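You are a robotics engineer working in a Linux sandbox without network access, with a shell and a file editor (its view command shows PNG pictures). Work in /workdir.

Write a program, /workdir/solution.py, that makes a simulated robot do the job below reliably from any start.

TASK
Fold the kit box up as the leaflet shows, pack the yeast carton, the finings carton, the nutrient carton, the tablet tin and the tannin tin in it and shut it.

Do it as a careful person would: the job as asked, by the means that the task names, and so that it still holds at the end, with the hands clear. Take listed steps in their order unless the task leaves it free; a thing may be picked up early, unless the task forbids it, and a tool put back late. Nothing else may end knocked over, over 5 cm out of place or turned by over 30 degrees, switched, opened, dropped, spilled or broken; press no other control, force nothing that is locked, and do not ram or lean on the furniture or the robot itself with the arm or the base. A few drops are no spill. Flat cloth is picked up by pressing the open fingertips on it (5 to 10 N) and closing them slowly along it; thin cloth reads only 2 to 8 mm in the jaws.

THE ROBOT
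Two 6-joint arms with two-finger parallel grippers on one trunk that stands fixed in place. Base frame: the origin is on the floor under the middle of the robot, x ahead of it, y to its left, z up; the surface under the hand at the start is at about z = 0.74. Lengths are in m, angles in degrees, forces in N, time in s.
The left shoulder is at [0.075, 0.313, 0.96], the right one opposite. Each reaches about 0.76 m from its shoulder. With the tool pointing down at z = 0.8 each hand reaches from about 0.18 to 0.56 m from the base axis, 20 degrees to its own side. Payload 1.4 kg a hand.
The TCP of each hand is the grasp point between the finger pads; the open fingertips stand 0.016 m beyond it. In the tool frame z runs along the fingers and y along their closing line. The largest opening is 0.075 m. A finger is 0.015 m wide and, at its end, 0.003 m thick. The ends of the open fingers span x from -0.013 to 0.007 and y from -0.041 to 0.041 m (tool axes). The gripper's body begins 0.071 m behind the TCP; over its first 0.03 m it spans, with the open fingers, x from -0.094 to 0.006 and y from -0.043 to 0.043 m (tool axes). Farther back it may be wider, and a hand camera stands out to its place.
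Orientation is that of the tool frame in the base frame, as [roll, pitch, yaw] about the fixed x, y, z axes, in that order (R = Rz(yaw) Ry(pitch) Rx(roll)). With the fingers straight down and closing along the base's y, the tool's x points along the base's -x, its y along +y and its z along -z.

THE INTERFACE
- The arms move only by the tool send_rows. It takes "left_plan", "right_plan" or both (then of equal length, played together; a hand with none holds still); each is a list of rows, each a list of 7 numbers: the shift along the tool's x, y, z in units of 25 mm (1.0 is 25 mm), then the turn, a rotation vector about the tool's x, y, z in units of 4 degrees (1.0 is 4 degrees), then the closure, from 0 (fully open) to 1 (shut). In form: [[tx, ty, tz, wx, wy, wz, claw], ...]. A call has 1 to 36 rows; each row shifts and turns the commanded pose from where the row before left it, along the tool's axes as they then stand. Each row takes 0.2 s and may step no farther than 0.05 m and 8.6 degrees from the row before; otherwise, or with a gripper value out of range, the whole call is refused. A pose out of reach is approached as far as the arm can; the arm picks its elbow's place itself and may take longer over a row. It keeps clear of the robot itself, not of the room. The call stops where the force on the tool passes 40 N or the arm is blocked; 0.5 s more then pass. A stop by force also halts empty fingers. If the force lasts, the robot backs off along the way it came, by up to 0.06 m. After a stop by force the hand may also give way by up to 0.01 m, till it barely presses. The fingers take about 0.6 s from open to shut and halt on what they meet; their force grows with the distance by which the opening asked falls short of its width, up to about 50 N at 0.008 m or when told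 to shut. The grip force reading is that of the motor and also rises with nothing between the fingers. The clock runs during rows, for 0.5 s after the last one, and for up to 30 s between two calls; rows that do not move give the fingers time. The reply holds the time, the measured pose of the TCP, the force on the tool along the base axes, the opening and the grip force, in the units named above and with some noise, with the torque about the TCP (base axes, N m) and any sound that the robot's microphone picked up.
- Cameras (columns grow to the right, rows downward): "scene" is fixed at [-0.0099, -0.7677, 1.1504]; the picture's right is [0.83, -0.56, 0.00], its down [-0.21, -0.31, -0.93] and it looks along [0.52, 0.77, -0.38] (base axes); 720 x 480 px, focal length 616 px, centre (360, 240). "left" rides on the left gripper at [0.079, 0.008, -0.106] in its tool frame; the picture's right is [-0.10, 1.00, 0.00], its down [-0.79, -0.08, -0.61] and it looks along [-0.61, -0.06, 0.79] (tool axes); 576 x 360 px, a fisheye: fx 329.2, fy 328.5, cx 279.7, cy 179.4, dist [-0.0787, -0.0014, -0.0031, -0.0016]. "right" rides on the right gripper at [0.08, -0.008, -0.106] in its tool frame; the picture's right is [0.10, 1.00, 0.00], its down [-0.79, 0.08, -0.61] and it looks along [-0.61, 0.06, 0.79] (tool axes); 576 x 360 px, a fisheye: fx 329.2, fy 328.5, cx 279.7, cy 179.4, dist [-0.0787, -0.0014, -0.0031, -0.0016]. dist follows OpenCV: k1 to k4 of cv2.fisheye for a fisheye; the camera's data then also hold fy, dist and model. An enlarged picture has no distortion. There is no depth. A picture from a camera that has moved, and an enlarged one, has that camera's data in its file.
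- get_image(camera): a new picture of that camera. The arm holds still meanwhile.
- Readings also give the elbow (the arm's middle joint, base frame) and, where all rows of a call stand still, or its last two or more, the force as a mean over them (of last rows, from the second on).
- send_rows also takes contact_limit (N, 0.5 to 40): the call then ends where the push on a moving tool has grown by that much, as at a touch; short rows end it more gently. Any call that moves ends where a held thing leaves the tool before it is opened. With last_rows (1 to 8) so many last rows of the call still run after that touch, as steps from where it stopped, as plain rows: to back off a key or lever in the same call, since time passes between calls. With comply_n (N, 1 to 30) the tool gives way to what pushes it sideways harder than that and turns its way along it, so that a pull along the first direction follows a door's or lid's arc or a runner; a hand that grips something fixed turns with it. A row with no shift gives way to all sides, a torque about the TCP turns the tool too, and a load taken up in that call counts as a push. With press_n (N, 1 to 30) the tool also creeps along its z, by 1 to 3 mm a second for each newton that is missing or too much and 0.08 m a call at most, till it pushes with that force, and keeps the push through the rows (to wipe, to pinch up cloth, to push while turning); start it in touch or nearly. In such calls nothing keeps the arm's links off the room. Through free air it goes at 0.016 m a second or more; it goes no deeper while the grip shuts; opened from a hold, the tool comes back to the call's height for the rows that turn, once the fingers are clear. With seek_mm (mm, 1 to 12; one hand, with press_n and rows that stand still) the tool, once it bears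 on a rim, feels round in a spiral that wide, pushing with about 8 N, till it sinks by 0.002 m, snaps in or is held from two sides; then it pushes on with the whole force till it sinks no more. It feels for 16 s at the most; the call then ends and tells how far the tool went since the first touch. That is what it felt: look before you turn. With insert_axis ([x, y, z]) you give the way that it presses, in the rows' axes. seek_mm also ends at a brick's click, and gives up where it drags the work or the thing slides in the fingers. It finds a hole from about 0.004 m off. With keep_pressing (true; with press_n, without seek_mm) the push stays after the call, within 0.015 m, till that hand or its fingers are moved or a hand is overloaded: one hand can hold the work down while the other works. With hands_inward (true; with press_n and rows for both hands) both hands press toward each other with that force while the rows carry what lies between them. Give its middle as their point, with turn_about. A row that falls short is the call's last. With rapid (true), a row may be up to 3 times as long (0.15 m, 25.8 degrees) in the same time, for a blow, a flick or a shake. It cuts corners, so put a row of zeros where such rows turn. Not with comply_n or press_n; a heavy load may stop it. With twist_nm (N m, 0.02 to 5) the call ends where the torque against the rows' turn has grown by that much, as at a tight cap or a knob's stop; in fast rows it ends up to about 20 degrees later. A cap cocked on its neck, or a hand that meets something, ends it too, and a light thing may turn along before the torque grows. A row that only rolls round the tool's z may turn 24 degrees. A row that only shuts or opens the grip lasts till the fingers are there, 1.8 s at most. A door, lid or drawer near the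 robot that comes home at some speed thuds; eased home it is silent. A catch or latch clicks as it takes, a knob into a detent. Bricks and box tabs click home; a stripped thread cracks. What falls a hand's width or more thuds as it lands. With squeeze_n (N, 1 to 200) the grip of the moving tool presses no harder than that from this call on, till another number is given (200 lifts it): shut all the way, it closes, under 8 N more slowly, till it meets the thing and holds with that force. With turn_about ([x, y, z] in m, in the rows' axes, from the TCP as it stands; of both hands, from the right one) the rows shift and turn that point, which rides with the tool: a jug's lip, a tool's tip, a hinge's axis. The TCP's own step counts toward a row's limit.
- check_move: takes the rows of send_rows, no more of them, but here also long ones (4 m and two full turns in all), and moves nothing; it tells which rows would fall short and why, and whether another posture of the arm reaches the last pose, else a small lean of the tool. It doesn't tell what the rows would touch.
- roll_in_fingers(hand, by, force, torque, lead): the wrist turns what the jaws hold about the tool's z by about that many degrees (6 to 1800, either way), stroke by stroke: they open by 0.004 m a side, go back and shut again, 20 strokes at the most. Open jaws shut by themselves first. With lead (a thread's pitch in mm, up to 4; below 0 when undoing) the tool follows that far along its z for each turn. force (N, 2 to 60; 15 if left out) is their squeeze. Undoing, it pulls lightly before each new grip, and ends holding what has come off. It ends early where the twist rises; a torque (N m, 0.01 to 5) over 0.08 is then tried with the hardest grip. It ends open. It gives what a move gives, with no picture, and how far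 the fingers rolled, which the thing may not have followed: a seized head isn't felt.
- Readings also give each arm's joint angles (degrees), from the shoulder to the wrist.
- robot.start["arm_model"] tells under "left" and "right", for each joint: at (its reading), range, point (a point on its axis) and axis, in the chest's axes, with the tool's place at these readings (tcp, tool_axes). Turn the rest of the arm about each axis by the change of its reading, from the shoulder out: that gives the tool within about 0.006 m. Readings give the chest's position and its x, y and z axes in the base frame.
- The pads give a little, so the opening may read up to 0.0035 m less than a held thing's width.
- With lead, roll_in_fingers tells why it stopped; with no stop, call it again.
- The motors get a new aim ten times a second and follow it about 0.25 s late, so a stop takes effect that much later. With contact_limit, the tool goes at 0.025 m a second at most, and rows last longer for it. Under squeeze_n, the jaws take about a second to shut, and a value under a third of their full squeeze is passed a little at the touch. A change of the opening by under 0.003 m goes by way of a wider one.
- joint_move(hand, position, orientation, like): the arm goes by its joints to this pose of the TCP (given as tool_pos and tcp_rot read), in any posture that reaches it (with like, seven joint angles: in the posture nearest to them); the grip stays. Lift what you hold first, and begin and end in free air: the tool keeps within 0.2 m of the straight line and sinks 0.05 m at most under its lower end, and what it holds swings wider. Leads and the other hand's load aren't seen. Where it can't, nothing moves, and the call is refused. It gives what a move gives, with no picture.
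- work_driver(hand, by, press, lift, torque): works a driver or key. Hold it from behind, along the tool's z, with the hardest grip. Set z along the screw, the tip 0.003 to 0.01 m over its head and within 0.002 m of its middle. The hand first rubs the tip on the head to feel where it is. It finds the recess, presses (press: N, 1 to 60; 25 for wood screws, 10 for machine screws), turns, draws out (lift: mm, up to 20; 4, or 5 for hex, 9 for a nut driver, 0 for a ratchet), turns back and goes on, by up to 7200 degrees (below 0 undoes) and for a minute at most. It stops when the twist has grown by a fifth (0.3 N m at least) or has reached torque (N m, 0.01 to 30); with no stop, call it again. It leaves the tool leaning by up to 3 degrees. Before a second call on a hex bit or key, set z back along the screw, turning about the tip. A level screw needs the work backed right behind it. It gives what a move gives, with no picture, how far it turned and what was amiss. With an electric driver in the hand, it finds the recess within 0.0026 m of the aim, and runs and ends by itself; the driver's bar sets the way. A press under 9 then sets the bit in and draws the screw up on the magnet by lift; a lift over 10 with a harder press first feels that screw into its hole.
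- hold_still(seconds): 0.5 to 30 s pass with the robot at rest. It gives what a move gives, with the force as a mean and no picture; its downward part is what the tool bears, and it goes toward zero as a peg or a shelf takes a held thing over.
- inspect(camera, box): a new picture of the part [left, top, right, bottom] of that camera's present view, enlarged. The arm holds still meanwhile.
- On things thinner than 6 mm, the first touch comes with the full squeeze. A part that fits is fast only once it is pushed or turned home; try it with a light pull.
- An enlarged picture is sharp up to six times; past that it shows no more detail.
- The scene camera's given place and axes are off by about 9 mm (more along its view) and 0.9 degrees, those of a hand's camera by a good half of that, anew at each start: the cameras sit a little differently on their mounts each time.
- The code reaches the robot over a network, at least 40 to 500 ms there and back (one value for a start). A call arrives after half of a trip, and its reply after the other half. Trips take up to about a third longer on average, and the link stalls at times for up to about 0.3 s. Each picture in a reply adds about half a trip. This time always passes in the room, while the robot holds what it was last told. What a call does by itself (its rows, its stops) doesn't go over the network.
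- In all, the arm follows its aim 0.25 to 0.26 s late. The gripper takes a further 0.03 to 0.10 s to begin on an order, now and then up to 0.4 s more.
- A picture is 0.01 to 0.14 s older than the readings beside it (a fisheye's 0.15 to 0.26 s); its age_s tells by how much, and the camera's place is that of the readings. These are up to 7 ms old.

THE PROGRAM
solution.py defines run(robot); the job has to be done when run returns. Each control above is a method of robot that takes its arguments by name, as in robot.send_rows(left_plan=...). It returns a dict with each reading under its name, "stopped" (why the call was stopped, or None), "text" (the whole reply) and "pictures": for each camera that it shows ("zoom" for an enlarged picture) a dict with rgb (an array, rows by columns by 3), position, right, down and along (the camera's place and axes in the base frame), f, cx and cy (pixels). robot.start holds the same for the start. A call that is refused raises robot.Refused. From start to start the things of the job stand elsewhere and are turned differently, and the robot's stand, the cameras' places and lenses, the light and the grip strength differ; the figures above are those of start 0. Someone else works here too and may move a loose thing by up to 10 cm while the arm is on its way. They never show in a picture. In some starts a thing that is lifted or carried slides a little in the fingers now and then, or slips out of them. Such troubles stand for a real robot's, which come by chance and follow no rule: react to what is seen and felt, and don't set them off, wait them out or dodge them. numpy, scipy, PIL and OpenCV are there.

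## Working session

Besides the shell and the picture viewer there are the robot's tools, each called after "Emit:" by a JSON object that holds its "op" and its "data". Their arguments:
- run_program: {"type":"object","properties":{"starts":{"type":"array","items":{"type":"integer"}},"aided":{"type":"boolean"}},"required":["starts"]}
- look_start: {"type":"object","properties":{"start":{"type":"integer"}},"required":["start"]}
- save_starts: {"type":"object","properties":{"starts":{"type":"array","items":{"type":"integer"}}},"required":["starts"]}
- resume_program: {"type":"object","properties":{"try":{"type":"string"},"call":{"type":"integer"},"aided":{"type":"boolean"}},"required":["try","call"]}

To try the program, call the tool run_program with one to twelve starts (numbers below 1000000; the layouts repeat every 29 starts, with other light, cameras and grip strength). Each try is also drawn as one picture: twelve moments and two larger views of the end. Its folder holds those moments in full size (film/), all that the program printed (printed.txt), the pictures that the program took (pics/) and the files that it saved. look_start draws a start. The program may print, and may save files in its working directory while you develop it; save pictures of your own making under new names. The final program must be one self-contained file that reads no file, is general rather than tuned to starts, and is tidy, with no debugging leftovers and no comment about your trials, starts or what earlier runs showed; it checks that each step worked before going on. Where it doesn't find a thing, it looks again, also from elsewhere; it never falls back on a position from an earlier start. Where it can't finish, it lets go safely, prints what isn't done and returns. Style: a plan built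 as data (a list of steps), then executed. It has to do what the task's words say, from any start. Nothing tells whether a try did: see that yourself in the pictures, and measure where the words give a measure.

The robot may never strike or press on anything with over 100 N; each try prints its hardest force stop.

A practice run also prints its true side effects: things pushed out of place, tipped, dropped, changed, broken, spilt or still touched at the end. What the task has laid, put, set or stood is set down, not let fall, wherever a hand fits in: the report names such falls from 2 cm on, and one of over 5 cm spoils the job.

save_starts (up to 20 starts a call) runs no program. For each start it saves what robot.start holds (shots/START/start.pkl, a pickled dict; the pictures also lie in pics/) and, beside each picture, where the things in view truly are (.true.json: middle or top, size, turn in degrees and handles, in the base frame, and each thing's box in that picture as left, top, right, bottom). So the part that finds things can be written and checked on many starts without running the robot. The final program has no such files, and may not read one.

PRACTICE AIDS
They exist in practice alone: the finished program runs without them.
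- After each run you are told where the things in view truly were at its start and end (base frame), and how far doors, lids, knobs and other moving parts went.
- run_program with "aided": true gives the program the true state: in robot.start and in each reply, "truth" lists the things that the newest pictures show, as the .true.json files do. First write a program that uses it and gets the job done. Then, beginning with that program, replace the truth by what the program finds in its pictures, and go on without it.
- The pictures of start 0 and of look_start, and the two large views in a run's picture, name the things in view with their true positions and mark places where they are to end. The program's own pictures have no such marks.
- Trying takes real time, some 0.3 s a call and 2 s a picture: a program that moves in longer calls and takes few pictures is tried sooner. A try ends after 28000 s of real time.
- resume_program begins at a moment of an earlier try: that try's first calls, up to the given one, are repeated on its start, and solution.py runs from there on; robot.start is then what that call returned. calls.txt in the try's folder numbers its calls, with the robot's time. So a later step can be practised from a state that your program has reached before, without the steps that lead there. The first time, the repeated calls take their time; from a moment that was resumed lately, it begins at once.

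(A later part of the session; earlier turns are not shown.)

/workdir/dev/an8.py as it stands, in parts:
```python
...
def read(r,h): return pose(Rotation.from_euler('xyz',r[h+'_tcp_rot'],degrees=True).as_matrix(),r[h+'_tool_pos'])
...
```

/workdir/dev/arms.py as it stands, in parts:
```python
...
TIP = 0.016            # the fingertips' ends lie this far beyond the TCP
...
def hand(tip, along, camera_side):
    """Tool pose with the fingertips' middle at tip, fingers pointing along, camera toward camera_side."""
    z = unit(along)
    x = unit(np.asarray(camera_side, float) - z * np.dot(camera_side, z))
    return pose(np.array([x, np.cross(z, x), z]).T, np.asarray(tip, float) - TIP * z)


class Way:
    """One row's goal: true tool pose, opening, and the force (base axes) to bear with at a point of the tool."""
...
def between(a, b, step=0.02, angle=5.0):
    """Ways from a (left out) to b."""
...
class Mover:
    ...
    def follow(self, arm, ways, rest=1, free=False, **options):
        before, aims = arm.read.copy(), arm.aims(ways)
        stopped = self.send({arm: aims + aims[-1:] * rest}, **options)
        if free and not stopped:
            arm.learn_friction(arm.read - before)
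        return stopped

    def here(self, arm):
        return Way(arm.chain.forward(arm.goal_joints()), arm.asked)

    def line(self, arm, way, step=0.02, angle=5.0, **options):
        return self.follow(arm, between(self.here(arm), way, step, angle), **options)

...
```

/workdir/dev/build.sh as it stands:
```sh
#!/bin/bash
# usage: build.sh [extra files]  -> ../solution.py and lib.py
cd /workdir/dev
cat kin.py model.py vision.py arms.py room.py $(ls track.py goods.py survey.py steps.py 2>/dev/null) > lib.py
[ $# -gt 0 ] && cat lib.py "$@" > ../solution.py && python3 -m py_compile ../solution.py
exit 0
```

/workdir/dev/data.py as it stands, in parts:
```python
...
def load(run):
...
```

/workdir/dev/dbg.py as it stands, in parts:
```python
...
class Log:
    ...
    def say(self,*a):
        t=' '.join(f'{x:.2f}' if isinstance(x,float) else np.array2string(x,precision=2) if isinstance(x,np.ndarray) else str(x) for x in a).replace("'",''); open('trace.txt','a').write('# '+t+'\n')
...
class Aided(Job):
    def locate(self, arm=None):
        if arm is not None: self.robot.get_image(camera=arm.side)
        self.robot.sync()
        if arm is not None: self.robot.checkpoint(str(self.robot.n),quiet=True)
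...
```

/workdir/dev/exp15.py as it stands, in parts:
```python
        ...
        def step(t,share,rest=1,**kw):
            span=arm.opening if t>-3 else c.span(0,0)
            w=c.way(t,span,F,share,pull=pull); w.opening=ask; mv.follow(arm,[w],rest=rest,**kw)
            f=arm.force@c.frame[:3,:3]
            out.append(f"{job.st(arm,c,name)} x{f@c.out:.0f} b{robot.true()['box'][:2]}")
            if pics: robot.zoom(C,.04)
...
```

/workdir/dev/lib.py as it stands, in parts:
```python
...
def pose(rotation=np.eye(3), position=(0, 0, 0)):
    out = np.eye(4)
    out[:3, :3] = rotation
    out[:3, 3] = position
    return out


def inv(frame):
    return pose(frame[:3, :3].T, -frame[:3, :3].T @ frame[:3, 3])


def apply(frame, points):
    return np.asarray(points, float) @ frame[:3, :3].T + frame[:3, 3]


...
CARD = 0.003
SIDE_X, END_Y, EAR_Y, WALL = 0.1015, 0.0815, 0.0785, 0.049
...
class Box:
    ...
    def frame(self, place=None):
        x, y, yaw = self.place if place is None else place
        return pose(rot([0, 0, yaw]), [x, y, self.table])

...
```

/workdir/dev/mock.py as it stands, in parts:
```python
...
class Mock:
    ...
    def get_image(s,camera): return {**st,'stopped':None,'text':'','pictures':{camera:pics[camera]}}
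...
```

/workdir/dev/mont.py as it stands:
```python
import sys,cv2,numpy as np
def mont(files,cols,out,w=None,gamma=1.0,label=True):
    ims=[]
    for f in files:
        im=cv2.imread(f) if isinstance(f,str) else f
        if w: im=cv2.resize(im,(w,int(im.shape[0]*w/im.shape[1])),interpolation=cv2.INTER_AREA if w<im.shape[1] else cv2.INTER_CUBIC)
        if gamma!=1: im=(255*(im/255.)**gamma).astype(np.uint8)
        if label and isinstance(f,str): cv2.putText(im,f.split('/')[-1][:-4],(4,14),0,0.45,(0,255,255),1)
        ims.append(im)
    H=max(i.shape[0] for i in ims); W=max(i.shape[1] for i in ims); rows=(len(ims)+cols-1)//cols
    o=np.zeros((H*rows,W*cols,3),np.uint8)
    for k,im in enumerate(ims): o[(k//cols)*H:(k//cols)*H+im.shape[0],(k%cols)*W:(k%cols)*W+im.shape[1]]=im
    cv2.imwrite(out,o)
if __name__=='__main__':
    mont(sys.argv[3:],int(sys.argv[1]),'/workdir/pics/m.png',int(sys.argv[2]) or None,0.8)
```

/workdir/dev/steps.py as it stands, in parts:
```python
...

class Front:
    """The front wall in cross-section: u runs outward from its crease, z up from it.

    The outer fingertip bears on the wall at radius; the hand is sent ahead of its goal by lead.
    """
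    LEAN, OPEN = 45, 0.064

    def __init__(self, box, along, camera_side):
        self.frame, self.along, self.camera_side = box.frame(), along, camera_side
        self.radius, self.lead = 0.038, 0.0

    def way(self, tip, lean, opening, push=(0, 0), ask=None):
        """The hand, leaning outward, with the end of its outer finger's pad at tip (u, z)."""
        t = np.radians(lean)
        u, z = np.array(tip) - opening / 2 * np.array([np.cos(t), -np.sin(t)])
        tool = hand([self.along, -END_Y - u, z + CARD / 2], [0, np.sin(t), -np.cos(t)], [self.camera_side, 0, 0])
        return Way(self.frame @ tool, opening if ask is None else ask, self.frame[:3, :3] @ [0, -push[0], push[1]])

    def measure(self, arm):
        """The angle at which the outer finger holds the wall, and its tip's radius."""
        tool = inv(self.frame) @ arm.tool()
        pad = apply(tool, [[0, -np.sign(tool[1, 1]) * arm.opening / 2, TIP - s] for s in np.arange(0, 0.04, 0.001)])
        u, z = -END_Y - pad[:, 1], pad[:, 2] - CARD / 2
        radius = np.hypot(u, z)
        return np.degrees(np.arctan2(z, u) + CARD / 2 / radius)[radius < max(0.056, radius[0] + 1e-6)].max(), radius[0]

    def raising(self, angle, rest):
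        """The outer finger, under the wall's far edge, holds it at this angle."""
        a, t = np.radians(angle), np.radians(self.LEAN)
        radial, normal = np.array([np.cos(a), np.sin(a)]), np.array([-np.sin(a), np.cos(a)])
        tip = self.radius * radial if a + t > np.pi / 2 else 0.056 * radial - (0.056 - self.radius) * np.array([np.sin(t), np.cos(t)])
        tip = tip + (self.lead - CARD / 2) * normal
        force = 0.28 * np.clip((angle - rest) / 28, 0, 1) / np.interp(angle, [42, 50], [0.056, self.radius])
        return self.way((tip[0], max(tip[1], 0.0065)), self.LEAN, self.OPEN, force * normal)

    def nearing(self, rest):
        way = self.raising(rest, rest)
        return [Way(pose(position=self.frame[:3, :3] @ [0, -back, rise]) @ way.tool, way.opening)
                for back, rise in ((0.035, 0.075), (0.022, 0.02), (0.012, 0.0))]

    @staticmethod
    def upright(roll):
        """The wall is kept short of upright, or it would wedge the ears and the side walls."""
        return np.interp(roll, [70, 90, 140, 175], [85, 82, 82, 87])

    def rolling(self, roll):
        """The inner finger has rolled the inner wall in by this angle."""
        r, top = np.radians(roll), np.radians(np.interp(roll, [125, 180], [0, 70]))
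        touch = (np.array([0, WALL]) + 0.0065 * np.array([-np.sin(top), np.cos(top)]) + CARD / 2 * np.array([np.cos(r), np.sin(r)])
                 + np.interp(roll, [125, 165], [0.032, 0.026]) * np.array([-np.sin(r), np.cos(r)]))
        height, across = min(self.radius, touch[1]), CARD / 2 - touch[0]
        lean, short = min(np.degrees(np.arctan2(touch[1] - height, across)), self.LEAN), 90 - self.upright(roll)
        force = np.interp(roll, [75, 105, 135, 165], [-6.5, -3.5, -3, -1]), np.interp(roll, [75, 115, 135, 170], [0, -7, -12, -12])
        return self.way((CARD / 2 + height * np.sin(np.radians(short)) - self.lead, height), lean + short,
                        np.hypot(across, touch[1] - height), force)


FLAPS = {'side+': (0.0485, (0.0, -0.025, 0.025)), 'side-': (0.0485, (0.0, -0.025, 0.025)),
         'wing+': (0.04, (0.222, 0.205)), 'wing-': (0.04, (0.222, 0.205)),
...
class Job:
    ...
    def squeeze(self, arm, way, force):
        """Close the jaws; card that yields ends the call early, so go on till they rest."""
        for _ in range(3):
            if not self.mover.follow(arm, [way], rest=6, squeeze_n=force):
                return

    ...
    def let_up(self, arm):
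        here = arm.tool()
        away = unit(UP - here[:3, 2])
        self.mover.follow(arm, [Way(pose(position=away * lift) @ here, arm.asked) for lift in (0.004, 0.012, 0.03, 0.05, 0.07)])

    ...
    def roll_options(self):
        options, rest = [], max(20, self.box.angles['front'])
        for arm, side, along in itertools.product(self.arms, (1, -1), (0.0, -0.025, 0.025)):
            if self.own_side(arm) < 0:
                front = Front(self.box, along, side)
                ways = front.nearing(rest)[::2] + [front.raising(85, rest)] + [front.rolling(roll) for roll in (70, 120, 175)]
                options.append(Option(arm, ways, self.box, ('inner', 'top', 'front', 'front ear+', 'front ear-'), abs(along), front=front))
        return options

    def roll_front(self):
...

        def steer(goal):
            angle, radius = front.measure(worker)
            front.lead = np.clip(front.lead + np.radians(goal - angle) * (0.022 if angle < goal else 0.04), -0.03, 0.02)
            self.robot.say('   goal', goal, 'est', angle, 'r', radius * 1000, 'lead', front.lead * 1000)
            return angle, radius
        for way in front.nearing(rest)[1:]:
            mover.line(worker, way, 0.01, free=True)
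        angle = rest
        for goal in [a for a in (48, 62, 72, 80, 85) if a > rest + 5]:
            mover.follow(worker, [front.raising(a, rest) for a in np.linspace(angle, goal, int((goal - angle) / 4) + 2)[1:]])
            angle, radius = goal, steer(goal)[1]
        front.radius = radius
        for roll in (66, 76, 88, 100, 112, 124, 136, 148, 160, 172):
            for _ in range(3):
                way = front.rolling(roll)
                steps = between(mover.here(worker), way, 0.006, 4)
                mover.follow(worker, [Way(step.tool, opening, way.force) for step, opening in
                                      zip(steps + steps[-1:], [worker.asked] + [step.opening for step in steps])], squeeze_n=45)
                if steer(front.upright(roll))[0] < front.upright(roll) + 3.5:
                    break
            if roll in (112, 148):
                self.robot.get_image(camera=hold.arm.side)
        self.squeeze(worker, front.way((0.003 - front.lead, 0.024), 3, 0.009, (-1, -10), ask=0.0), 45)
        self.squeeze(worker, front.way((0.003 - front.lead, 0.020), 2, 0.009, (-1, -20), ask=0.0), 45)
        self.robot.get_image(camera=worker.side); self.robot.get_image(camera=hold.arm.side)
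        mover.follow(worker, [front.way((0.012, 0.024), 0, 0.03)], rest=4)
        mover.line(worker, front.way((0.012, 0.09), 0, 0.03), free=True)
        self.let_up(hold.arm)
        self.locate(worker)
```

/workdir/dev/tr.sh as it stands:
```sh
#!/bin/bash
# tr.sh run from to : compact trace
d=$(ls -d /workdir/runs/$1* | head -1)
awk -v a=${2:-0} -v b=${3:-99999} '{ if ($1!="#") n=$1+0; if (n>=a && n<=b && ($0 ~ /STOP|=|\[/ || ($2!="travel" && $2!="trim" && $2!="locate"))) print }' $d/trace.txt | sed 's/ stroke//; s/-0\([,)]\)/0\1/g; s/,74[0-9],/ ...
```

```bash
cd /workdir/dev; ./tr.sh 044 354 500 190; ls ../runs/044_start12 ../runs/044_start12/pics; cat ../shots/12/pics/000_scene.true.json | head -80
```

```text
355 travel R(6,-120,119) m(6,-1,-1) z(1,1) F(0,1,-1) o74.3 g0 box=443,-265,-165,0 side+=78 fe+=77 be+=69 front=22 top=2 inner=75 side-=75 be-=74 fe-=71
358 take_wall R(105,1,24) m(-1,1,0) z(-12,0) F(0,0,1) o30.6 g0
359 squeeze R(105,-1,22) m(0,0,-1) z(-12,0) F(0,0,1) o2.3 g59 box=441,-266,-165,0
360 slide R(105,0,23) m(4,3,-3) z(-12,0) F(-1,0,0) o2.3 g20 box=359,-176,-174,0
362 leave_wal R(103,1,18) m(2,1,-5) z(-11,0) F(0,0,1) o30.5 g0
363 leave_wal R(113,1,73) m(0,0,1) z(-12,0) F(0,0,-1) o30.5 g0 box=360,-174,-175,0
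# front 0.14 0.00 1
367 hold_down R(4,-13,4) m(3,2,-1) z(-23,-36) F(3,0,22) o0.4 g45
370 roll_fron L(0,-120,53) m(0,1,2) z(0,45) F(1,-2,1) o63.9 g0
371 roll_fron L(0,-111,30) m(0,0,0) z(0,45) F(2,-1,2) o63.9 g0
372 roll_fron L(1,-82,49) m(-1,4,-2) z(-1,46) F(1,-5,-5) o64.6 g2 front=48 side-=73 fe-=73
#    goal 48 est 49.28 r 33.01 lead -0.89
373 roll_fron L(1,-71,56) m(-1,8,0) z(-1,47) F(1,-4,-6) o64.6 g2 side+=76 fe+=84 front=72 side-=72 fe-=83
#    goal 62 est 72.46 r 33.00 lead -8.19
374 roll_fron L(1,-70,57) m(0,10,1) z(-1,47) F(-1,-4,-4) o64.5 g2 front=74
#    goal 72 est 73.85 r 34.17 lead -9.48
375 roll_fron L(1,-68,58) m(0,8,0) z(-1,46) F(1,-4,-4) o64.5 g2 fe+=86 front=77 fe-=85
#    goal 80 est 77.49 r 34.74 lead -8.52
376 roll_fron L(1,-66,60) m(0,7,-1) z(-2,46) F(2,-6,-2) o64.5 g2 front=80
#    goal 85 est 81.72 r 35.60 lead -7.26
377 roll_fron L(-2,-72,63) m(-3,7,9) z(-1,52) F(0,-2,0) o45.4 g2 fe+=88 front=84 inner=72 fe-=89
#    goal 85.00 est 85.77 r 43.56 lead -7.80
378 roll_fron L(-2,-69,60) m(-4,11,8) z(-1,50) F(1,-4,-1) o43.9 g1 fe+=90 front=89 inner=70 fe-=96 top=0
#    goal 84.10 est 89.42 r 41.76 lead -11.52
379 roll_fron L(-2,-75,59) m(-4,9,7) z(-1,50) F(-2,0,-1) o43.9 g0 fe+=87 front=82 fe-=87
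#    goal 84.10 est 82.30 r 41.59 lead -10.83
380 roll_fron L(-3,-72,54) m(-5,12,4) z(-2,44) F(0,-2,0) o40.3 g1 front=84 inner=78 fe-=93
#    goal 82.30 est 84.50 r 38.44 lead -12.36
381 roll_fron L(-4,-70,54) m(-6,15,8) z(-2,36) F(2,-3,4) o37.6 g2 fe+=90 front=87 top=2 inner=79 side-=74 fe-=98
#    goal 82.00 est 87.35 r 41.44 lead -16.10
382 roll_fron L(-5,-72,53) m(-6,17,7) z(-1,37) F(-1,1,3) o37.5 g1 fe+=88 front=85 inner=81 fe-=95
#    goal 82.00 est 83.94 r 40.54 lead -17.45
383 roll_fron L(-5,-68,53) m(-6,23,10) z(-2,29) F(1,-3,6) o33.7 g4 fe+=94 front=90 inner=84 side-=76 fe-=102
#    goal 82.00 est 90.11 r 43.47 lead -23.11
384 roll_fron L(-5,-75,52) m(-7,22,9) z(-2,30) F(-1,2,6) o33.5 g1 fe+=88 front=83 inner=87 fe-=94
#    goal 82.00 est 81.62 r 43.26 lead -22.97
385 roll_fron get_image
386 roll_fron L(-5,-66,51) m(-7,31,11) z(-2,21) F(2,-3,9) o30.5 g8 side+=79 fe+=100 front=92 inner=90 side-=79 fe-=106
#    goal 82.00 est 93.65 r 43.67 lead -30.00
387 roll_fron L(-6,-70,49) m(-9,35,10) z(-2,22) F(0,3,7) o30.0 g5 fe+=89 front=89 inner=93 fe-=102
#    goal 82.00 est 89.06 r 42.51 lead -30.00
388 roll_fron L(-6,-71,49) m(-8,34,10) z(-2,22) F(0,2,8) o29.7 g4
#    goal 82.00 est 88.23 r 42.50 lead -30.00
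389 roll_fron L(-6,-68,50) m(-8,38,13) z(-2,17) F(2,-3,13) o27.7 g12 inner=97 side-=82 fe-=104
#    goal 82.00 est 92.22 r 44.96 lead -30.00
390 roll_fron L(-6,-69,50) m(-8,37,13) z(-2,16) F(2,-2,12) o27.1 g9 inner=99
#    goal 82.00 est 92.01 r 44.87 lead -30.00
391 roll_fron L(-6,-69,50) m(-8,37,13) z(-2,16) F(2,-2,12) o26.7 g7
#    goal 82.00 est 91.71 r 44.52 lead -30.00
392 roll_fron L(-6,-71,49) m(-8,36,16) z(-2,14) F(2,-2,13) o22.7 g11 side+=80 inner=105 fe-=90
#    goal 83.14 est 92.05 r 44.58 lead -30.00
393 roll_fron L(-6,-71,47) m(-8,36,14) z(-2,14) F(2,-1,13) o22.1 g8 top=4 inner=108
#    goal 83.14 est 91.43 r 43.21 lead -30.00
394 roll_fron L(-6,-72,46) m(-8,35,13) z(-2,14) F(1,-1,12) o21.9 g5 side+=82 top=6 inner=112
#    goal 83.14 est 90.81 r 41.77 lead -30.00
395 roll_fron get_image
396 roll_fron L(-6,-72,44) m(-8,35,14) z(-2,12) F(1,-1,14) o18.6 g18 top=8 inner=118 side-=83
#    goal 84.86 est 92.19 r 40.57 lead -30.00
397 roll_fron L(-6,-73,44) m(-8,35,14) z(-2,12) F(1,-1,14) o17.8 g14 side+=84 inner=120
#    goal 84.86 est 92.12 r 40.59 lead -30.00
398 roll_fron L(-6,-73,44) m(-8,35,13) z(-2,12) F(1,-1,14) o17.6 g12 inner=122
#    goal 84.86 est 92.21 r 40.52 lead -30.00
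399 roll_fron L(-6,-74,43) m(-9,35,16) z(-2,10) F(2,-1,15) o15.7 g27 top=11 inner=125 side-=85
#    goal 86.57 est 92.18 r 40.38 lead -30.00
400 roll_fron L(-6,-74,43) m(-9,35,15) z(-2,10) F(2,-1,15) o14.5 g22 side+=86 inner=128
#    goal 86.57 est 92.87 r 40.39 lead -30.00
401 roll_fron L(-6,-74,43) m(-9,35,15) z(-2,10) F(2,-2,15) o14.1 g21
#    goal 86.57 est 92.99 r 40.40 lead -30.00
402 squeeze L(-7,-75,43) m(-9,36,18) z(-2,10) F(1,0,15) o12.4 g58 top=16 inner=130
403 squeeze L(-7,-74,43) m(-9,36,22) z(-2,9) F(2,-3,26) o11.8 g54 top=19 side-=87
404 roll_fron get_image
405 roll_fron get_image
406 roll_fron L(-6,-68,10) m(-8,11,-15) z(-3,2) F(2,-1,-5) o30.4 g5 side+=87
407 roll_fron L(-3,-69,53) m(-3,8,-38) z(-2,1) F(-3,1,7) o30.1 g0 side+=82 fe+=86 front=72 top=12 inner=94 side-=81 STOP row 4 (left hand): the held thing left 
408 let_up R(18,9,69) m(-1,-2,-1) z(-22,-38) F(0,-1,-2) o0.4 g45
# {box: (361, -173, 741, -175.0, 0), side+: 81.7, front ear+: 85.9, back ear+: 68.6, front: 72.1, top: 12.0, inner: 94.6, side-: 81.4, wing-: 1.3, back ear-: 74.0, front ear-: 89.9}
../runs/044_start12:
calls.txt
ck_364.pkl
ck_369.pkl
ck_409.pkl
ck_ears.pkl
ck_front.pkl
ck_lift.pkl
ck_top.pkl
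film
film.png
log.pkl
pics
printed.txt
solution.py
trace.txt

../runs/044_start12/pics:
409_right.json
409_right.png
420_right.json
420_right.png
425_left.json
425_left.png
442_right.json
442_right.png
452_right.json
452_right.png
461_left.json
461_left.png
462_right.json
462_right.png
466_left.json
466_left.png
{"time_s": 0.0, "things": [{"name": "kit box", "centre": [0.392, -0.08, 0.741], "size": [0.203, 0.163, 0.003], "yaw": 173.0, "tilt": 0, "foot_top_z": [0.74, 0.743], "box": [281, 258, 425, 329]}, {"name": "yeast carton", "centre": [0.502, 0.306, 0.754], "size": [0.055, 0.036, 0.02], "yaw": -12.0, "tilt": 0, "foot_top_z": [0.744, 0.764], "box": [321, 183, 347, 198]}, {"name": "kit box inside", "top": [0.392, -0.082, 0.743], "size": [0.176, 0.126], "yaw": 173.0}, {"name": "finings carton", "centre": [0.528, 0.227, 0.755], "size": [0.07, 0.03, 0.022], "yaw": -12.0, "tilt": 0, "foot_top_z": [0.744, 0.766], "box": [340, 193, 374, 208]}, {"name": "nutrient carton", "centre": [0.472, 0.165, 0.755], "size": [0.05, 0.04, 0.022], "yaw": -12.0, "tilt": 0, "foot_top_z": [0.744, 0.766], "box": [330, 207, 357, 226]}, {"name": "tablet tin", "centre": [0.594, 0.287, 0.755], "size": [0.04, 0.04, 0.022], "yaw": -12.0, "tilt": 0, "foot_top_z": [0.744, 0.766], "box": [365, 179, 383, 195]}, {"name": "tannin tin", "centre": [0.564, 0.146, 0.755], "size": [0.04, 0.04, 0.022], "yaw": -12.0, "tilt": 0, "foot_top_z": [0.744, 0.766], "box": [378, 204, 398, 221]}, {"name": "kit box right side", "centre": [0.267, -0.064, 0.741], "moves": "turns", "axis": [0.13, 0.99, 0.0], "pivot": [0.292, -0.067, 0.741], "now": 0.0, "shut_open": [90.0, 0.0], "box": [253, 274, 295, 333]}, {"name": "kit box right front ear", "centre": [0.281, 0.042, 0.741], "handles": [[0.288, 0.064, 0.741]], "moves": "turns",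 "axis": [0.99, -0.13, 0.0], "pivot": [0.276, 0.013, 0.741], "now": -0.0, "shut_open": [90.0, 0.0], "box": [252, 258, 279, 278]}, {"name": "kit box right back ear", "centre": [0.254, -0.169, 0.741], "handles": [[0.256, -0.191, 0.741]], "moves": "turns", "axis": [-0.99, 0.13, 0.0], "pivot": [0.257, -0.142, 0.741], "now": 0.0, "shut_open": [90.0, 0.0], "box": [263, 327, 299, 355]}, {"name": "kit box front wall", "centre": [0.406, 0.025, 0.741], "moves": "turns", "axis": [0.99, -0.13, 0.0], "pivot": [0.403, 0.001, 0.741], "now": -0.0, "shut_open": [90.0, 0.0], "box": [277, 245, 393, 273]}, {"name": "kit box wall top", "centre": [0.409, 0.053, 0.741], "moves": "turns", "axis": [0.99, -0.13, 0.0], "pivot": [0.409, 0.049, 0.741], "now": -0.0, "shut_open": [90.0, 0.0], "box": [279, 244, 383, 259]}, {"name": "kit box inner wall", "centre": [0.413, 0.08, 0.741], "handles": [[0.415, 0.096, 0.741]], "moves": "turns", "axis": [0.99, -0.13, 0.0], "pivot": [0.41, 0.056, 0.741], "now": -0.0, "shut_open": [90.0, 0.0], "box": [277, 233, 383, 258]}, {"name": "kit box back wall", "centre": [0.379, -0.186, 0.741], "moves": "turns", "axis": [-0.99, 0.13, 0.0], "pivot": [0.382, -0.161, 0.741], "now": -0.0, "shut_open": [90.0, 0.0], "box": [296, 307, 437, 349]}, {"name": "kit box right lid wing", "centre": [0.251, -0.274, 0.741], "handles": [[0.236, -0.284, 0.741]], "moves": "turns", "axis": [0.13, 0.99, 0.0], "pivot": [0.27, -0.274, 0.741], "now": 0.0, "shut_open": [90.0, 0.0], "box": [280, 350, 324, 424]}, {"name": "kit box left side", "centre": [0.518, -0.096, 0.741], "moves": "turns", "axis": [-0.13, -0.99, 0.0], "pivot": [0.493, -0.093, 0.741], "now": 0.0, "shut_open": [90.0, 0.0], "box": [394, 255, 453, 306]}]}
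```

```bash
cd /workdir/dev; python3 mont.py 2 800 ../runs/044_start12/pics/452_right.png ../runs/044_start12/pics/461_left.png ../runs/044_start12/pics/462_right.png ../runs/044_start12/pics/466_left.png
```

```text
(no output)
```

View /workdir/dev/pics/m.png

```text
The path /workdir/dev/pics/m.png does not exist. Please provide a valid path.
```

```bash
cd /workdir/dev; cat mont.py; ls /workdir/pics | head
```

```text
import sys,cv2,numpy as np
def mont(files,cols,out,w=None,gamma=1.0,label=True):
    ims=[]
    for f in files:
        im=cv2.imread(f) if isinstance(f,str) else f
        if w: im=cv2.resize(im,(w,int(im.shape[0]*w/im.shape[1])),interpolation=cv2.INTER_AREA if w<im.shape[1] else cv2.INTER_CUBIC)
        if gamma!=1: im=(255*(im/255.)**gamma).astype(np.uint8)
        if label and isinstance(f,str): cv2.putText(im,f.split('/')[-1][:-4],(4,14),0,0.45,(0,255,255),1)
        ims.append(im)
    H=max(i.shape[0] for i in ims); W=max(i.shape[1] for i in ims); rows=(len(ims)+cols-1)//cols
    o=np.zeros((H*rows,W*cols,3),np.uint8)
    for k,im in enumerate(ims): o[(k//cols)*H:(k//cols)*H+im.shape[0],(k%cols)*W:(k%cols)*W+im.shape[1]]=im
    cv2.imwrite(out,o)
if __name__=='__main__':
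    mont(sys.argv[3:],int(sys.argv[1]),'/workdir/pics/m.png',int(sys.argv[2]) or None,0.8)
blank0.png
m.png
m1.png
m2.png
```

View /workdir/pics/m.png

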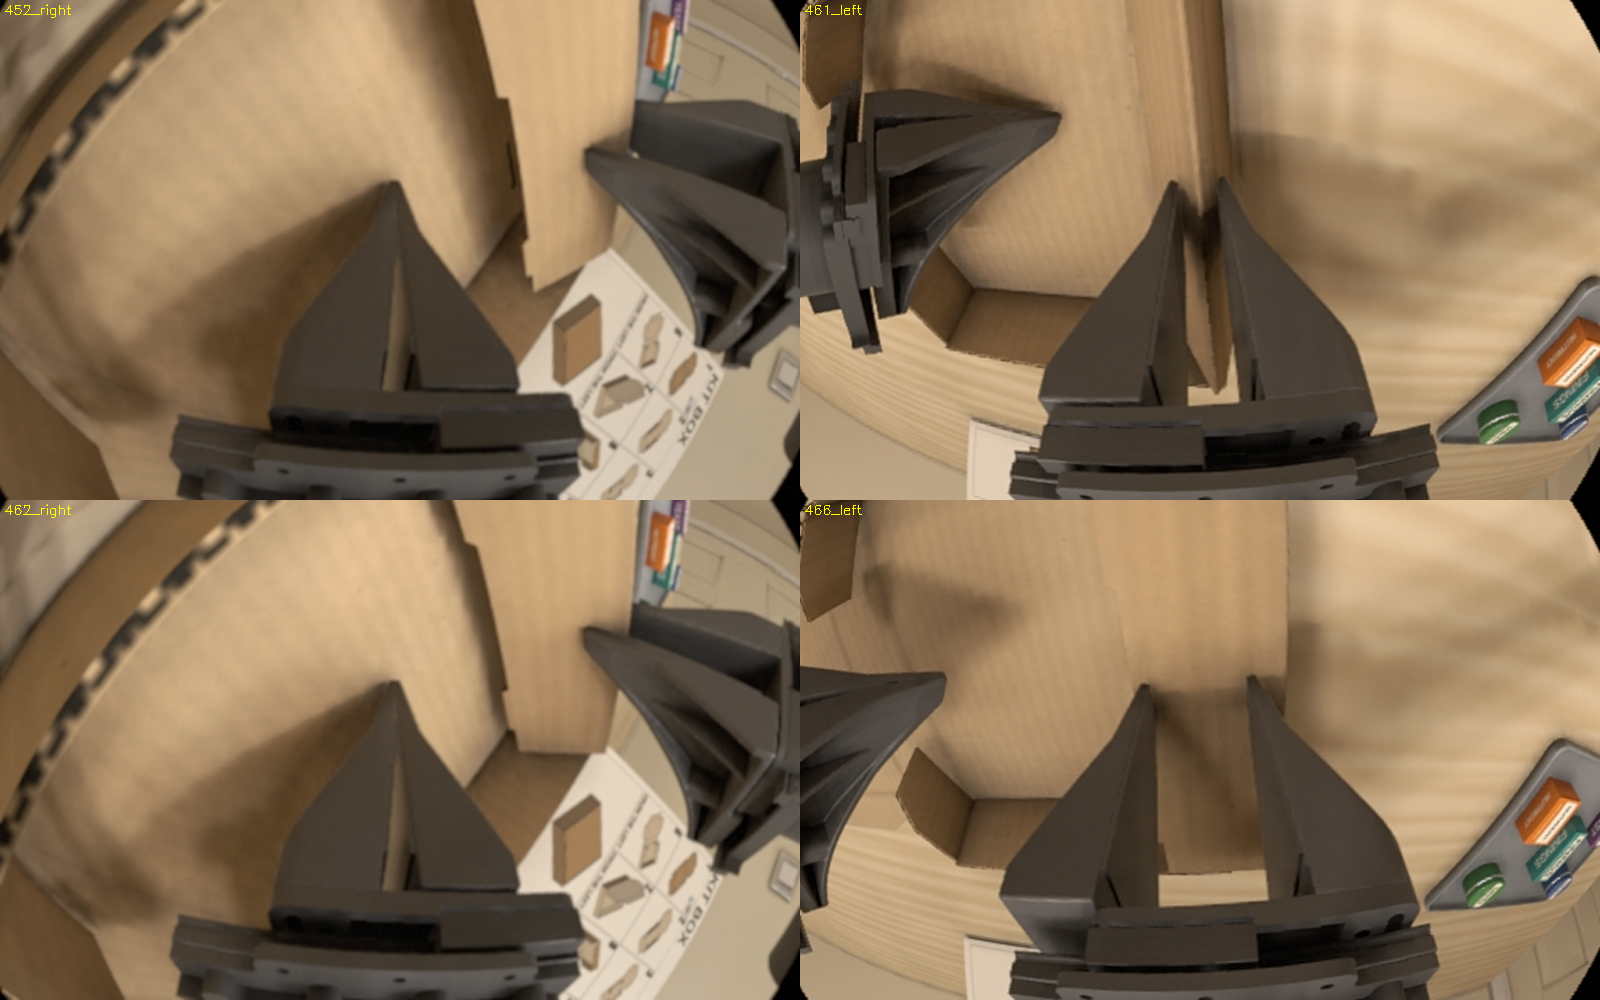

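```bash
cd /workdir/dev; cp steps.py steps_v3.py; python3 - <<'EOF'
s=open('steps.py').read()
a=s.index('class Front:'); b=s.index("FLAPS = {")
s=s[:a]+'''class Front:
    """The front wall in cross-section: u runs outward from its crease, z up from it.

    The outer fingertip bears on the wall at radius; push is a learnt outward force on top of the expected one.
    """
    LEAN, OPEN, STRADDLE = 45, 0.064, 0.031

    def __init__(self, box, along, camera_side):
        self.frame, self.along, self.camera_side = box.frame(), along, camera_side
        self.radius, self.push = 0.036, 0.0

    def way(self, tip, lean, opening, force=(0, 0), ask=None):
        """The hand, leaning outward, with the end of its outer finger's pad at tip (u, z)."""
        t = np.radians(lean)
        u, z = np.array(tip) - opening / 2 * np.array([np.cos(t), -np.sin(t)])
        tool = hand([self.along, -END_Y - u, z + CARD / 2], [0, np.sin(t), -np.cos(t)], [self.camera_side, 0, 0])
        return Way(self.frame @ tool, opening if ask is None else ask, self.frame[:3, :3] @ [0, -force[0], force[1]])

    def measure(self, arm):
        """The angle at which the outer finger holds the wall, and its tip's radius."""
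        tool = inv(self.frame) @ arm.tool()
        pad = apply(tool, [[0, -np.sign(tool[1, 1]) * arm.opening / 2, TIP - s] for s in np.arange(0, 0.04, 0.001)])
        u, z = -END_Y - pad[:, 1], pad[:, 2] - CARD / 2
        radius = np.hypot(u, z)
        return np.degrees(np.arctan2(z, u) + CARD / 2 / radius)[radius < max(0.056, radius[0] + 1e-6)].max(), radius[0]

    def raising(self, angle, rest):
        """The outer finger, under the wall's far edge, holds it at this angle."""
        a, t = np.radians(angle), np.radians(self.LEAN)
        radial, normal = np.array([np.cos(a), np.sin(a)]), np.array([-np.sin(a), np.cos(a)])
        tip = self.radius * radial if a + t > np.pi / 2 else 0.056 * radial - (0.056 - self.radius) * np.array([np.sin(t), np.cos(t)])
        tip = tip - CARD / 2 * normal
        force = 0.19 * np.clip((angle - rest) / 30, 0, 1) / np.interp(angle, [42, 50], [0.056, self.radius])
        return self.way((tip[0], max(tip[1], 0.0065)), self.LEAN, self.OPEN, (force - self.push) * normal)

    def nearing(self, rest):
        way = self.raising(rest, rest)
        return [Way(pose(position=self.frame[:3, :3] @ [0, -back, rise]) @ way.tool, way.opening)
                for back, rise in ((0.035, 0.075), (0.022, 0.02), (0.012, 0.0))]

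    @staticmethod
    def upright(share):
        """The wall is kept short of upright, or it would wedge the ears and the side walls."""
        return np.interp(share, [0, 0.6, 1], [84, 84, 86])

    def rolling(self, share, depth=0.0, press=0.0):
        """The hand straightens about its outer fingertip, so that the inner one rolls the inner wall in."""
        short, height = 90 - self.upright(share), self.radius - depth
        force = np.interp(share, [0, 0.6, 1], [-5, -1.5, 0]) + self.push, np.interp(share, [0, 0.6, 1], [0, -6, -10]) - press
        return self.way((CARD / 2 + height * np.sin(np.radians(short)), height), np.interp(share, [0, 1], [self.LEAN, short + 2]),
                        np.interp(share, [-0.2, 0, 0.7], [self.OPEN, 0.047, self.STRADDLE]), force)


'''+s[b:]
s=s.replace("[front.rolling(roll) for roll in (70, 120, 175)]","[front.rolling(0), front.rolling(0.5), front.rolling(1, 0.015)]")
a=s.index("        def steer(goal):")
s=s[:a]+'''        def steer(goal):
            angle, radius = front.measure(worker)
            front.push = np.clip(front.push + (angle - goal) * 0.1, -5, 5)
            self.robot.say('   goal', goal, 'est', angle, 'r', radius * 1000, 'push', front.push)
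            return angle, radius

        def move(way):
            steps = between(mover.here(worker), way, 0.005, 4)
            mover.follow(worker, [Way(step.tool, opening, way.force) for step, opening in
                                  zip(steps + steps[-1:], [worker.asked] + [step.opening for step in steps])], squeeze_n=45)
        for way in front.nearing(rest)[1:]:
            mover.line(worker, way, 0.01, free=True)
        angle = rest
        for goal in [a for a in (48, 62, 74, 84) if a > rest + 5]:
            mover.follow(worker, [front.raising(a, rest) for a in np.linspace(angle, goal, int((goal - angle) / 4) + 2)[1:]])
            angle = goal
            steer(goal)
        for share in (-0.1, 0.0, 0.2, 0.4, 0.6, 0.8, 1.0):
            for _ in range(2):
                move(front.rolling(share))
                if steer(front.upright(share))[0] < front.upright(share) + 4:
                    break
        for press in (0, 4, 8, 12):
            move(front.rolling(1, front.radius - 0.02, press))
            if steer(front.upright(1))[1] < 0.026:
                break
        self.robot.get_image(camera=hold.arm.side)
        height = steer(front.upright(1))[1]
        for opening in (0.022, 0.014):
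            self.squeeze(worker, front.way((0.002, height), 2, opening, (front.push / 2, -10)), 45)
        self.squeeze(worker, front.way((0.0015, height), 0, 0.009, (0, -10), ask=0.0), 45)
        self.robot.get_image(camera=hold.arm.side)
        self.squeeze(worker, front.way((0.0015, height), 0, 0.009, (0, -25), ask=0.0), 45)
        self.robot.get_image(camera=worker.side); self.robot.get_image(camera=hold.arm.side)
        mover.follow(worker, [front.way((0.0015, height), 0, 0.009, ask=0.0)], rest=2)
        mover.follow(worker, [front.way((0.010, height), 0, 0.026)], rest=4)
        self.robot.get_image(camera=hold.arm.side)
        mover.line(worker, front.way((0.010, 0.09), 0, 0.026), free=True)
        self.let_up(hold.arm)
        self.locate(worker)
'''
open('steps.py','w').write(s)
EOF
./build.sh dbg.py state.py exp23.py; python3 mock.py runs/043_start12 354 2>&1 | tail -5
```

```text
fold_flap ('front', 16) True 354
CHECKPOINT lift call 354
roll_front () None 400
CHECKPOINT front call 400
mock calls 38
```

Emit:
{"op": "resume_program", "data": {"try": "043_start12", "call": 354, "aided": true}}

```text
start 12: the program ran to its end; ended at 896 s after 52 calls; force stops 0; side effects: none; picture: runs/045_start12/film.png
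truly, at the start (base frame, m): kit box middle [0.392, -0.08, 0.741], turned 173.0 degrees; yeast carton middle [0.502, 0.306, 0.754], turned -12.0 degrees; kit box inside top [0.392, -0.082, 0.743], turned 173.0 degrees; finings carton middle [0.528, 0.227, 0.755], turned -12.0 degrees; nutrient carton middle [0.472, 0.165, 0.755], turned -12.0 degrees; tablet tin middle [0.594, 0.287, 0.755], turned -12.0 degrees; tannin tin middle [0.564, 0.146, 0.755], turned -12.0 degrees; kit box right side middle [0.267, -0.064, 0.741], turned to 0.0 degrees (shut 90.0, open 0.0); kit box right front ear middle [0.281, 0.042, 0.741], turned to -0.0 degrees (shut 90.0, open 0.0); kit box right back ear middle [0.254, -0.169, 0.741], turned to 0.0 degrees (shut 90.0, open 0.0); kit box front wall middle [0.406, 0.025, 0.741], turned to -0.0 degrees (shut 90.0, open 0.0); kit box wall top middle [0.409, 0.053, 0.741], turned to -0.0 degrees (shut 90.0, open 0.0); kit box inner wall middle [0.413, 0.08, 0.741], turned to -0.0 degrees (shut 90.0, open 0.0); kit box back wall middle [0.379, -0.186, 0.741], turned to -0.0 degrees (shut 90.0, open 0.0); kit box right lid wing middle [0.251, -0.274, 0.741], turned to 0.0 degrees (shut 90.0, open 0.0); kit box left side middle [0.518, -0.096, 0.741], turned to 0.0 degrees (shut 90.0, open 0.0)
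truly, at the end (base frame, m): kit box middle [0.362, -0.154, 0.741], turned -176.0 degrees; yeast carton middle [0.502, 0.306, 0.754], turned -12.0 degrees; kit box inside top [0.362, -0.156, 0.743], turned -176.0 degrees; finings carton middle [0.528, 0.227, 0.755], turned -12.0 degrees; nutrient carton middle [0.472, 0.165, 0.755], turned -12.0 degrees; tablet tin middle [0.594, 0.287, 0.755], turned -12.0 degrees; tannin tin middle [0.564, 0.146, 0.755], turned -12.0 degrees; kit box inner wall middle [0.355, -0.064, 0.795], turned to 75.7 degrees (shut 90.0, open 0.0); kit box wall top middle [0.354, -0.042, 0.783], turned to 31.9 degrees (shut 90.0, open 0.0); kit box front wall middle [0.355, -0.057, 0.761], turned to 51.4 degrees (shut 90.0, open 0.0); kit box right back ear middle [0.289, -0.248, 0.77], turned to 68.6 degrees (shut 90.0, open 0.0); kit box right front ear middle [0.28, -0.077, 0.77], turned to 80.4 degrees (shut 90.0, open 0.0); kit box back wall middle [0.37, -0.26, 0.742], turned to 0.0 degrees (shut 90.0, open 0.0); kit box left front ear middle [0.434, -0.065, 0.771], turned to 79.1 degrees (shut 90.0, open 0.0); kit box left back ear middle [0.448, -0.234, 0.77], turned to 73.9 degrees (shut 90.0, open 0.0); kit box right side middle [0.257, -0.162, 0.766], turned to 81.2 degrees (shut 90.0, open 0.0)
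truly, parts that move: kit box right side turns from 90 (shut) to 0 (open) degrees: 0 at the start, 0 to 87.9 on the way, 81.2 at the end; kit box right front ear turns from 90 (shut) to 0 (open) degrees: -0 at the start, -0 to 93.6 on the way, 80.4 at the end; kit box right back ear turns from 90 (shut) to 0 (open) degrees: 0 at the start, 0 to 68.7 on the way, 68.6 at the end; kit box front wall turns from 90 (shut) to 0 (open) degrees: -0 at the start, -0 to 91 on the way, 51.4 at the end; kit box wall top turns from 90 (shut) to 0 (open) degrees: -0 at the start, -0 to 58.6 on the way, 31.9 at the end; kit box inner wall turns from 90 (shut) to 0 (open) degrees: -0 at the start, -0 to 124 on the way, 75.7 at the end; kit box back wall turns from 90 (shut) to 0 (open) degrees: -0 at the start, -0.9 to 0.2 on the way, 0 at the end; kit box right lid wing turns from 90 (shut) to 0 (open) degrees: 0 at the start, 0 to 0.1 on the way, 0.1 at the end
turn_ear ('front ear+',) True 354
turn_ear ('front ear-',) True 354
turn_ear ('back ear-',) True 354
turn_ear ('back ear+',) True 354
CHECKPOINT ears call 354
fold_flap ('inner', 70) True 354
CHECKPOINT top call 354
fold_flap ('front', 16) True 354
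CHECKPOINT lift call 354
roll_front () None 406
CHECKPOINT front call 406
```

```bash
cd /workdir/dev; ./tr.sh 045 366 500 190; ls ../runs/045_start12/pics/*.png
```

```text
367 hold_down R(6,27,4) m(6,2,-1) z(-16,-24) F(0,0,22) o0.0 g45
370 roll_fron L(5,-123,47) m(5,-3,-3) z(1,45) F(1,-2,1) o63.9 g0
371 roll_fron L(-1,-109,31) m(-1,0,1) z(0,45) F(1,-1,2) o63.9 g0
372 roll_fron L(-1,-82,47) m(-1,2,-2) z(0,45) F(0,-3,-4) o64.4 g2 front=46
#    goal 48 est 46.93 r 32.50 push -0.11
373 roll_fron L(-1,-80,49) m(-1,-3,-6) z(0,45) F(0,-6,-3) o64.5 g3 front=50 fe-=73
#    goal 62 est 51.64 r 32.15 push -1.14
374 roll_fron L(0,-66,57) m(0,4,-1) z(-1,45) F(1,-6,-2) o64.4 g2 side+=76 fe+=86 front=77 fe-=85
#    goal 74 est 79.61 r 33.12 push -0.58
375 roll_fron L(0,-64,57) m(0,1,-2) z(-1,45) F(3,-6,-1) o64.4 g2 fe+=87 front=81 fe-=87
#    goal 84 est 84.07 r 33.51 push -0.57
376 move L(-3,-64,59) m(-3,3,2) z(-1,46) F(0,-3,0) o56.2 g2 front=85 inner=72 fe-=91 top=0
#    goal 84.00 est 88.43 r 37.18 push -0.13
377 move L(-3,-65,59) m(-3,2,2) z(-1,46) F(0,-2,0) o56.0 g2
#    goal 84.00 est 88.01 r 37.22 push 0.27
378 move L(-3,-66,58) m(-4,4,5) z(0,46) F(0,-2,1) o47.3 g1 fe+=89 front=88 fe-=94
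#    goal 84.00 est 90.82 r 39.82 push 0.95
379 move L(-3,-66,59) m(-4,4,5) z(0,47) F(0,-3,1) o47.3 g1
#    goal 84.00 est 90.85 r 39.84 push 1.64
380 move L(-4,-66,54) m(-4,5,4) z(-1,39) F(1,-4,3) o42.4 g1 fe+=92 front=90 inner=75 fe-=98
#    goal 84.00 est 91.40 r 39.21 push 2.38
381 move L(-4,-66,54) m(-4,4,4) z(-1,39) F(1,-3,3) o42.3 g1
#    goal 84.00 est 91.10 r 39.18 push 3.09
382 move L(-5,-65,53) m(-5,5,7) z(-1,32) F(1,-3,6) o38.4 g3 fe+=93 inner=80 fe-=100
#    goal 84.00 est 91.85 r 41.50 push 3.87
383 move L(-5,-66,53) m(-5,4,6) z(-1,31) F(1,-2,6) o38.0 g2 side+=77 fe+=92 inner=82
#    goal 84.00 est 90.53 r 41.41 push 4.52
384 move L(-5,-67,52) m(-5,4,9) z(-1,24) F(1,-1,10) o33.9 g4 inner=87
#    goal 84.00 est 90.37 r 43.98 push 5.00
385 move L(-5,-70,52) m(-5,2,8) z(-1,23) F(1,-1,9) o33.3 g3 fe+=89 front=87 top=2 inner=90 fe-=97
#    goal 84.00 est 87.55 r 43.74 push 5.00
386 move L(-6,-66,50) m(-6,5,9) z(-1,16) F(1,0,11) o32.5 g8 side+=79 fe+=94 front=91 inner=94 fe-=102
#    goal 85.00 est 91.84 r 43.65 push 5.00
387 move L(-6,-68,50) m(-6,4,9) z(-1,16) F(1,0,11) o31.8 g5 fe+=91 front=89 inner=96 fe-=99
#    goal 85.00 est 89.92 r 43.88 push 5.00
388 move L(-7,-67,47) m(-7,4,9) z(-1,7) F(1,0,13) o31.3 g1 side+=81 top=5 inner=103
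#    goal 86.00 est 91.07 r 43.94 push 5.00
389 move L(-7,-71,38) m(-7,-1,-1) z(-2,6) F(0,2,10) o31.5 g2 side+=83 top=11 inner=117 fe-=90
#    goal 86.00 est 84.17 r 35.40 push 4.82
390 move L(-6,-68,27) m(-6,1,5) z(-2,6) F(-1,1,14) o31.6 g3 top=19 inner=119
#    goal 86.00 est 88.94 r 24.39 push 5.00
391 roll_fron get_image side+=85 top=21
#    goal 86.00 est 88.94 r 24.39 push 5.00
392 squeeze L(-6,-68,21) m(-6,5,-5) z(-2,3) F(2,-1,8) o21.6 g3 side+=87 top=34 inner=123 STOP row 7 (left hand): the held thing left 
393 squeeze L(-4,-71,19) m(-5,-14,-7) z(0,0) F(2,-1,2) o21.6 g3 box=363,-158,-176,0
394 squeeze L(-5,-72,16) m(-6,-15,-10) z(0,0) F(-2,4,8) o14.5 g2 box=363,-154,-176,0 top=50 inner=120 STOP row 7 (left hand): the held thing left 
395 squeeze L(-3,-75,15) m(-5,-16,-11) z(-1,-1) F(-1,-1,4) o14.2 g3
396 squeeze L(-4,-75,15) m(-5,-11,-11) z(-1,-2) F(2,-6,8) o8.3 g42 box=363,-158,-176,0 front=91 top=57 inner=122
397 roll_fron get_image
398 squeeze L(-4,-74,16) m(-5,-11,-10) z(-1,-3) F(1,-5,24) o8.4 g43
399 roll_fron get_image
400 roll_fron get_image
401 roll_fron L(-4,-75,15) m(-5,-11,-11) z(-1,-3) F(0,-3,2) o8.4 g43
402 roll_fron L(-3,-68,15) m(-4,-7,-10) z(-1,-2) F(-1,0,0) o25.8 g2 box=362,-156,-176,0 fe+=90 front=89 top=46 inner=111
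403 roll_fron get_image
404 roll_fron L(-3,-64,74) m(-3,-4,-17) z(-1,-2) F(1,-2,-1) o25.6 g0 box=362,-154,-176,0 side+=82 fe+=81 front=52 top=32 inner=76 fe-=79
405 let_up R(15,59,79) m(-1,0,3) z(-15,-28) F(-1,-2,-1) o0.0 g45
# {box: (362, -154, 741, -176.0, 0), side+: 81.2, front ear+: 80.4, back ear+: 68.6, front: 51.4, top: 31.9, inner: 75.7, side-: 74.7, wing-: 1.3, back ear-: 73.9, front ear-: 79.1}
../runs/045_start12/pics/410_right.png
../runs/045_start12/pics/420_right.png
../runs/045_start12/pics/425_left.png
../runs/045_start12/pics/448_right.png
../runs/045_start12/pics/455_right.png
../runs/045_start12/pics/457_left.png
../runs/045_start12/pics/458_right.png
../runs/045_start12/pics/461_right.png
../runs/045_start12/pics/464_left.png
```

```bash
cd /workdir/dev; python3 mont.py 2 800 ../runs/045_start12/pics/{455_right,458_right,457_left,461_right}.png; python3 - <<'EOF'
import pickle
L=pickle.load(open('/workdir/runs/045_start12/log.pkl','rb'))
for i,(n,kw,r,note) in enumerate(L):
    if i>=36 and i<=48 and n in('send_rows','joint_move'): print(354+i,n,r.get('stopped'),r.get('right_ft_force'),[ (t['name'][8:],t.get('now'),t.get('tilt'),t['centre']) for t in r.get('truth',[]) if t['name'] in('kit box','kit box inner wall')])
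print(L[42][2]['text'])
EOF
```

```text
390 send_rows None [0.1, 0.1, 22.8] [('', None, 0, [0.363, -0.173, 0.741]), ('inner wall', 118.7, None, [0.358, -0.11, 0.779])]
392 send_rows stopped in row 7 (left hand): the held thing left the tool; the commanded pose is now the measured one [-1.5, -2.2, 6.7] [('', None, 0, [0.363, -0.173, 0.741]), ('inner wall', 123.1, None, [0.358, -0.105, 0.774])]
393 send_rows None [0.8, 0.1, 0.5] [('', None, 0, [0.363, -0.158, 0.741]), ('inner wall', 124.0, None, [0.358, -0.09, 0.774])]
394 send_rows stopped in row 7 (left hand): the held thing left the tool; the commanded pose is now the measured one [-0.3, -0.4, 0.0] [('', None, 0, [0.363, -0.154, 0.742]), ('inner wall', 120.5, None, [0.358, -0.082, 0.771])]
395 send_rows None [0.1, -0.6, -0.8] [('', None, 0, [0.363, -0.155, 0.741]), ('inner wall', 121.1, None, [0.358, -0.082, 0.771])]
396 send_rows None [0.1, -0.6, -0.3] [('', None, 0, [0.363, -0.158, 0.741]), ('inner wall', 121.9, None, [0.357, -0.083, 0.77])]
398 send_rows None [-0.6, 0.0, -0.3] [('', None, 0, [0.363, -0.158, 0.741]), ('inner wall', 120.9, None, [0.357, -0.083, 0.77])]
401 send_rows None [-0.1, -0.5, 1.8] [('', None, 0, [0.363, -0.159, 0.742]), ('inner wall', 120.9, None, [0.357, -0.084, 0.77])]
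402 send_rows None [0.0, 0.2, 0.1] [('', None, 0, [0.362, -0.156, 0.742]), ('inner wall', 111.0, None, [0.357, -0.088, 0.773])]
clock: 883.5
left_tool_pos: [0.356, -0.0795, 0.773]
left_tcp_rot: [177.4, 0.5, -173.6]
left_ft_force: [-1.8, 5.4, 7.8]
left_mean force: [-2.04, 5.57, 8.36]
left_torque: [-0.3, 0.0, -0.01]
left_opening: 0.0083
left_finger_force: 42.1
left_joint angles: [48.4, 68.3, 0.0, 45.5, 68.0, 91.9, 54.8]
left_elbow: [0.2351, 0.1018, 1.0591]
right_tool_pos: [0.3533, -0.2065, 0.7568]
right_tcp_rot: [149.2, 0.8, 150.5]
right_ft_force: [0.1, -0.6, -0.3]
right_mean force: [0.14, -0.03, -0.26]
right_torque: [-0.01, 0.02, -0.02]
right_opening: 0.0
right_finger_force: 45.1
right_joint angles: [-0.3, 28.3, 0.0, 136.7, -1.9, 63.8, 32.9]
right_elbow: [0.2034, -0.3017, 1.1896]
left joints allow a turn about the tool's z of: [180.0, -60.0]
chest position: [-0.0002, 0.0002, 0.9599]
chest axes: [[1.0, 0.0, 0.0001], [0.0, 1.0, -0.0001], [-0.0001, 0.0001, 1.0]]
stops so far: 3, the hardest at 40 N
```

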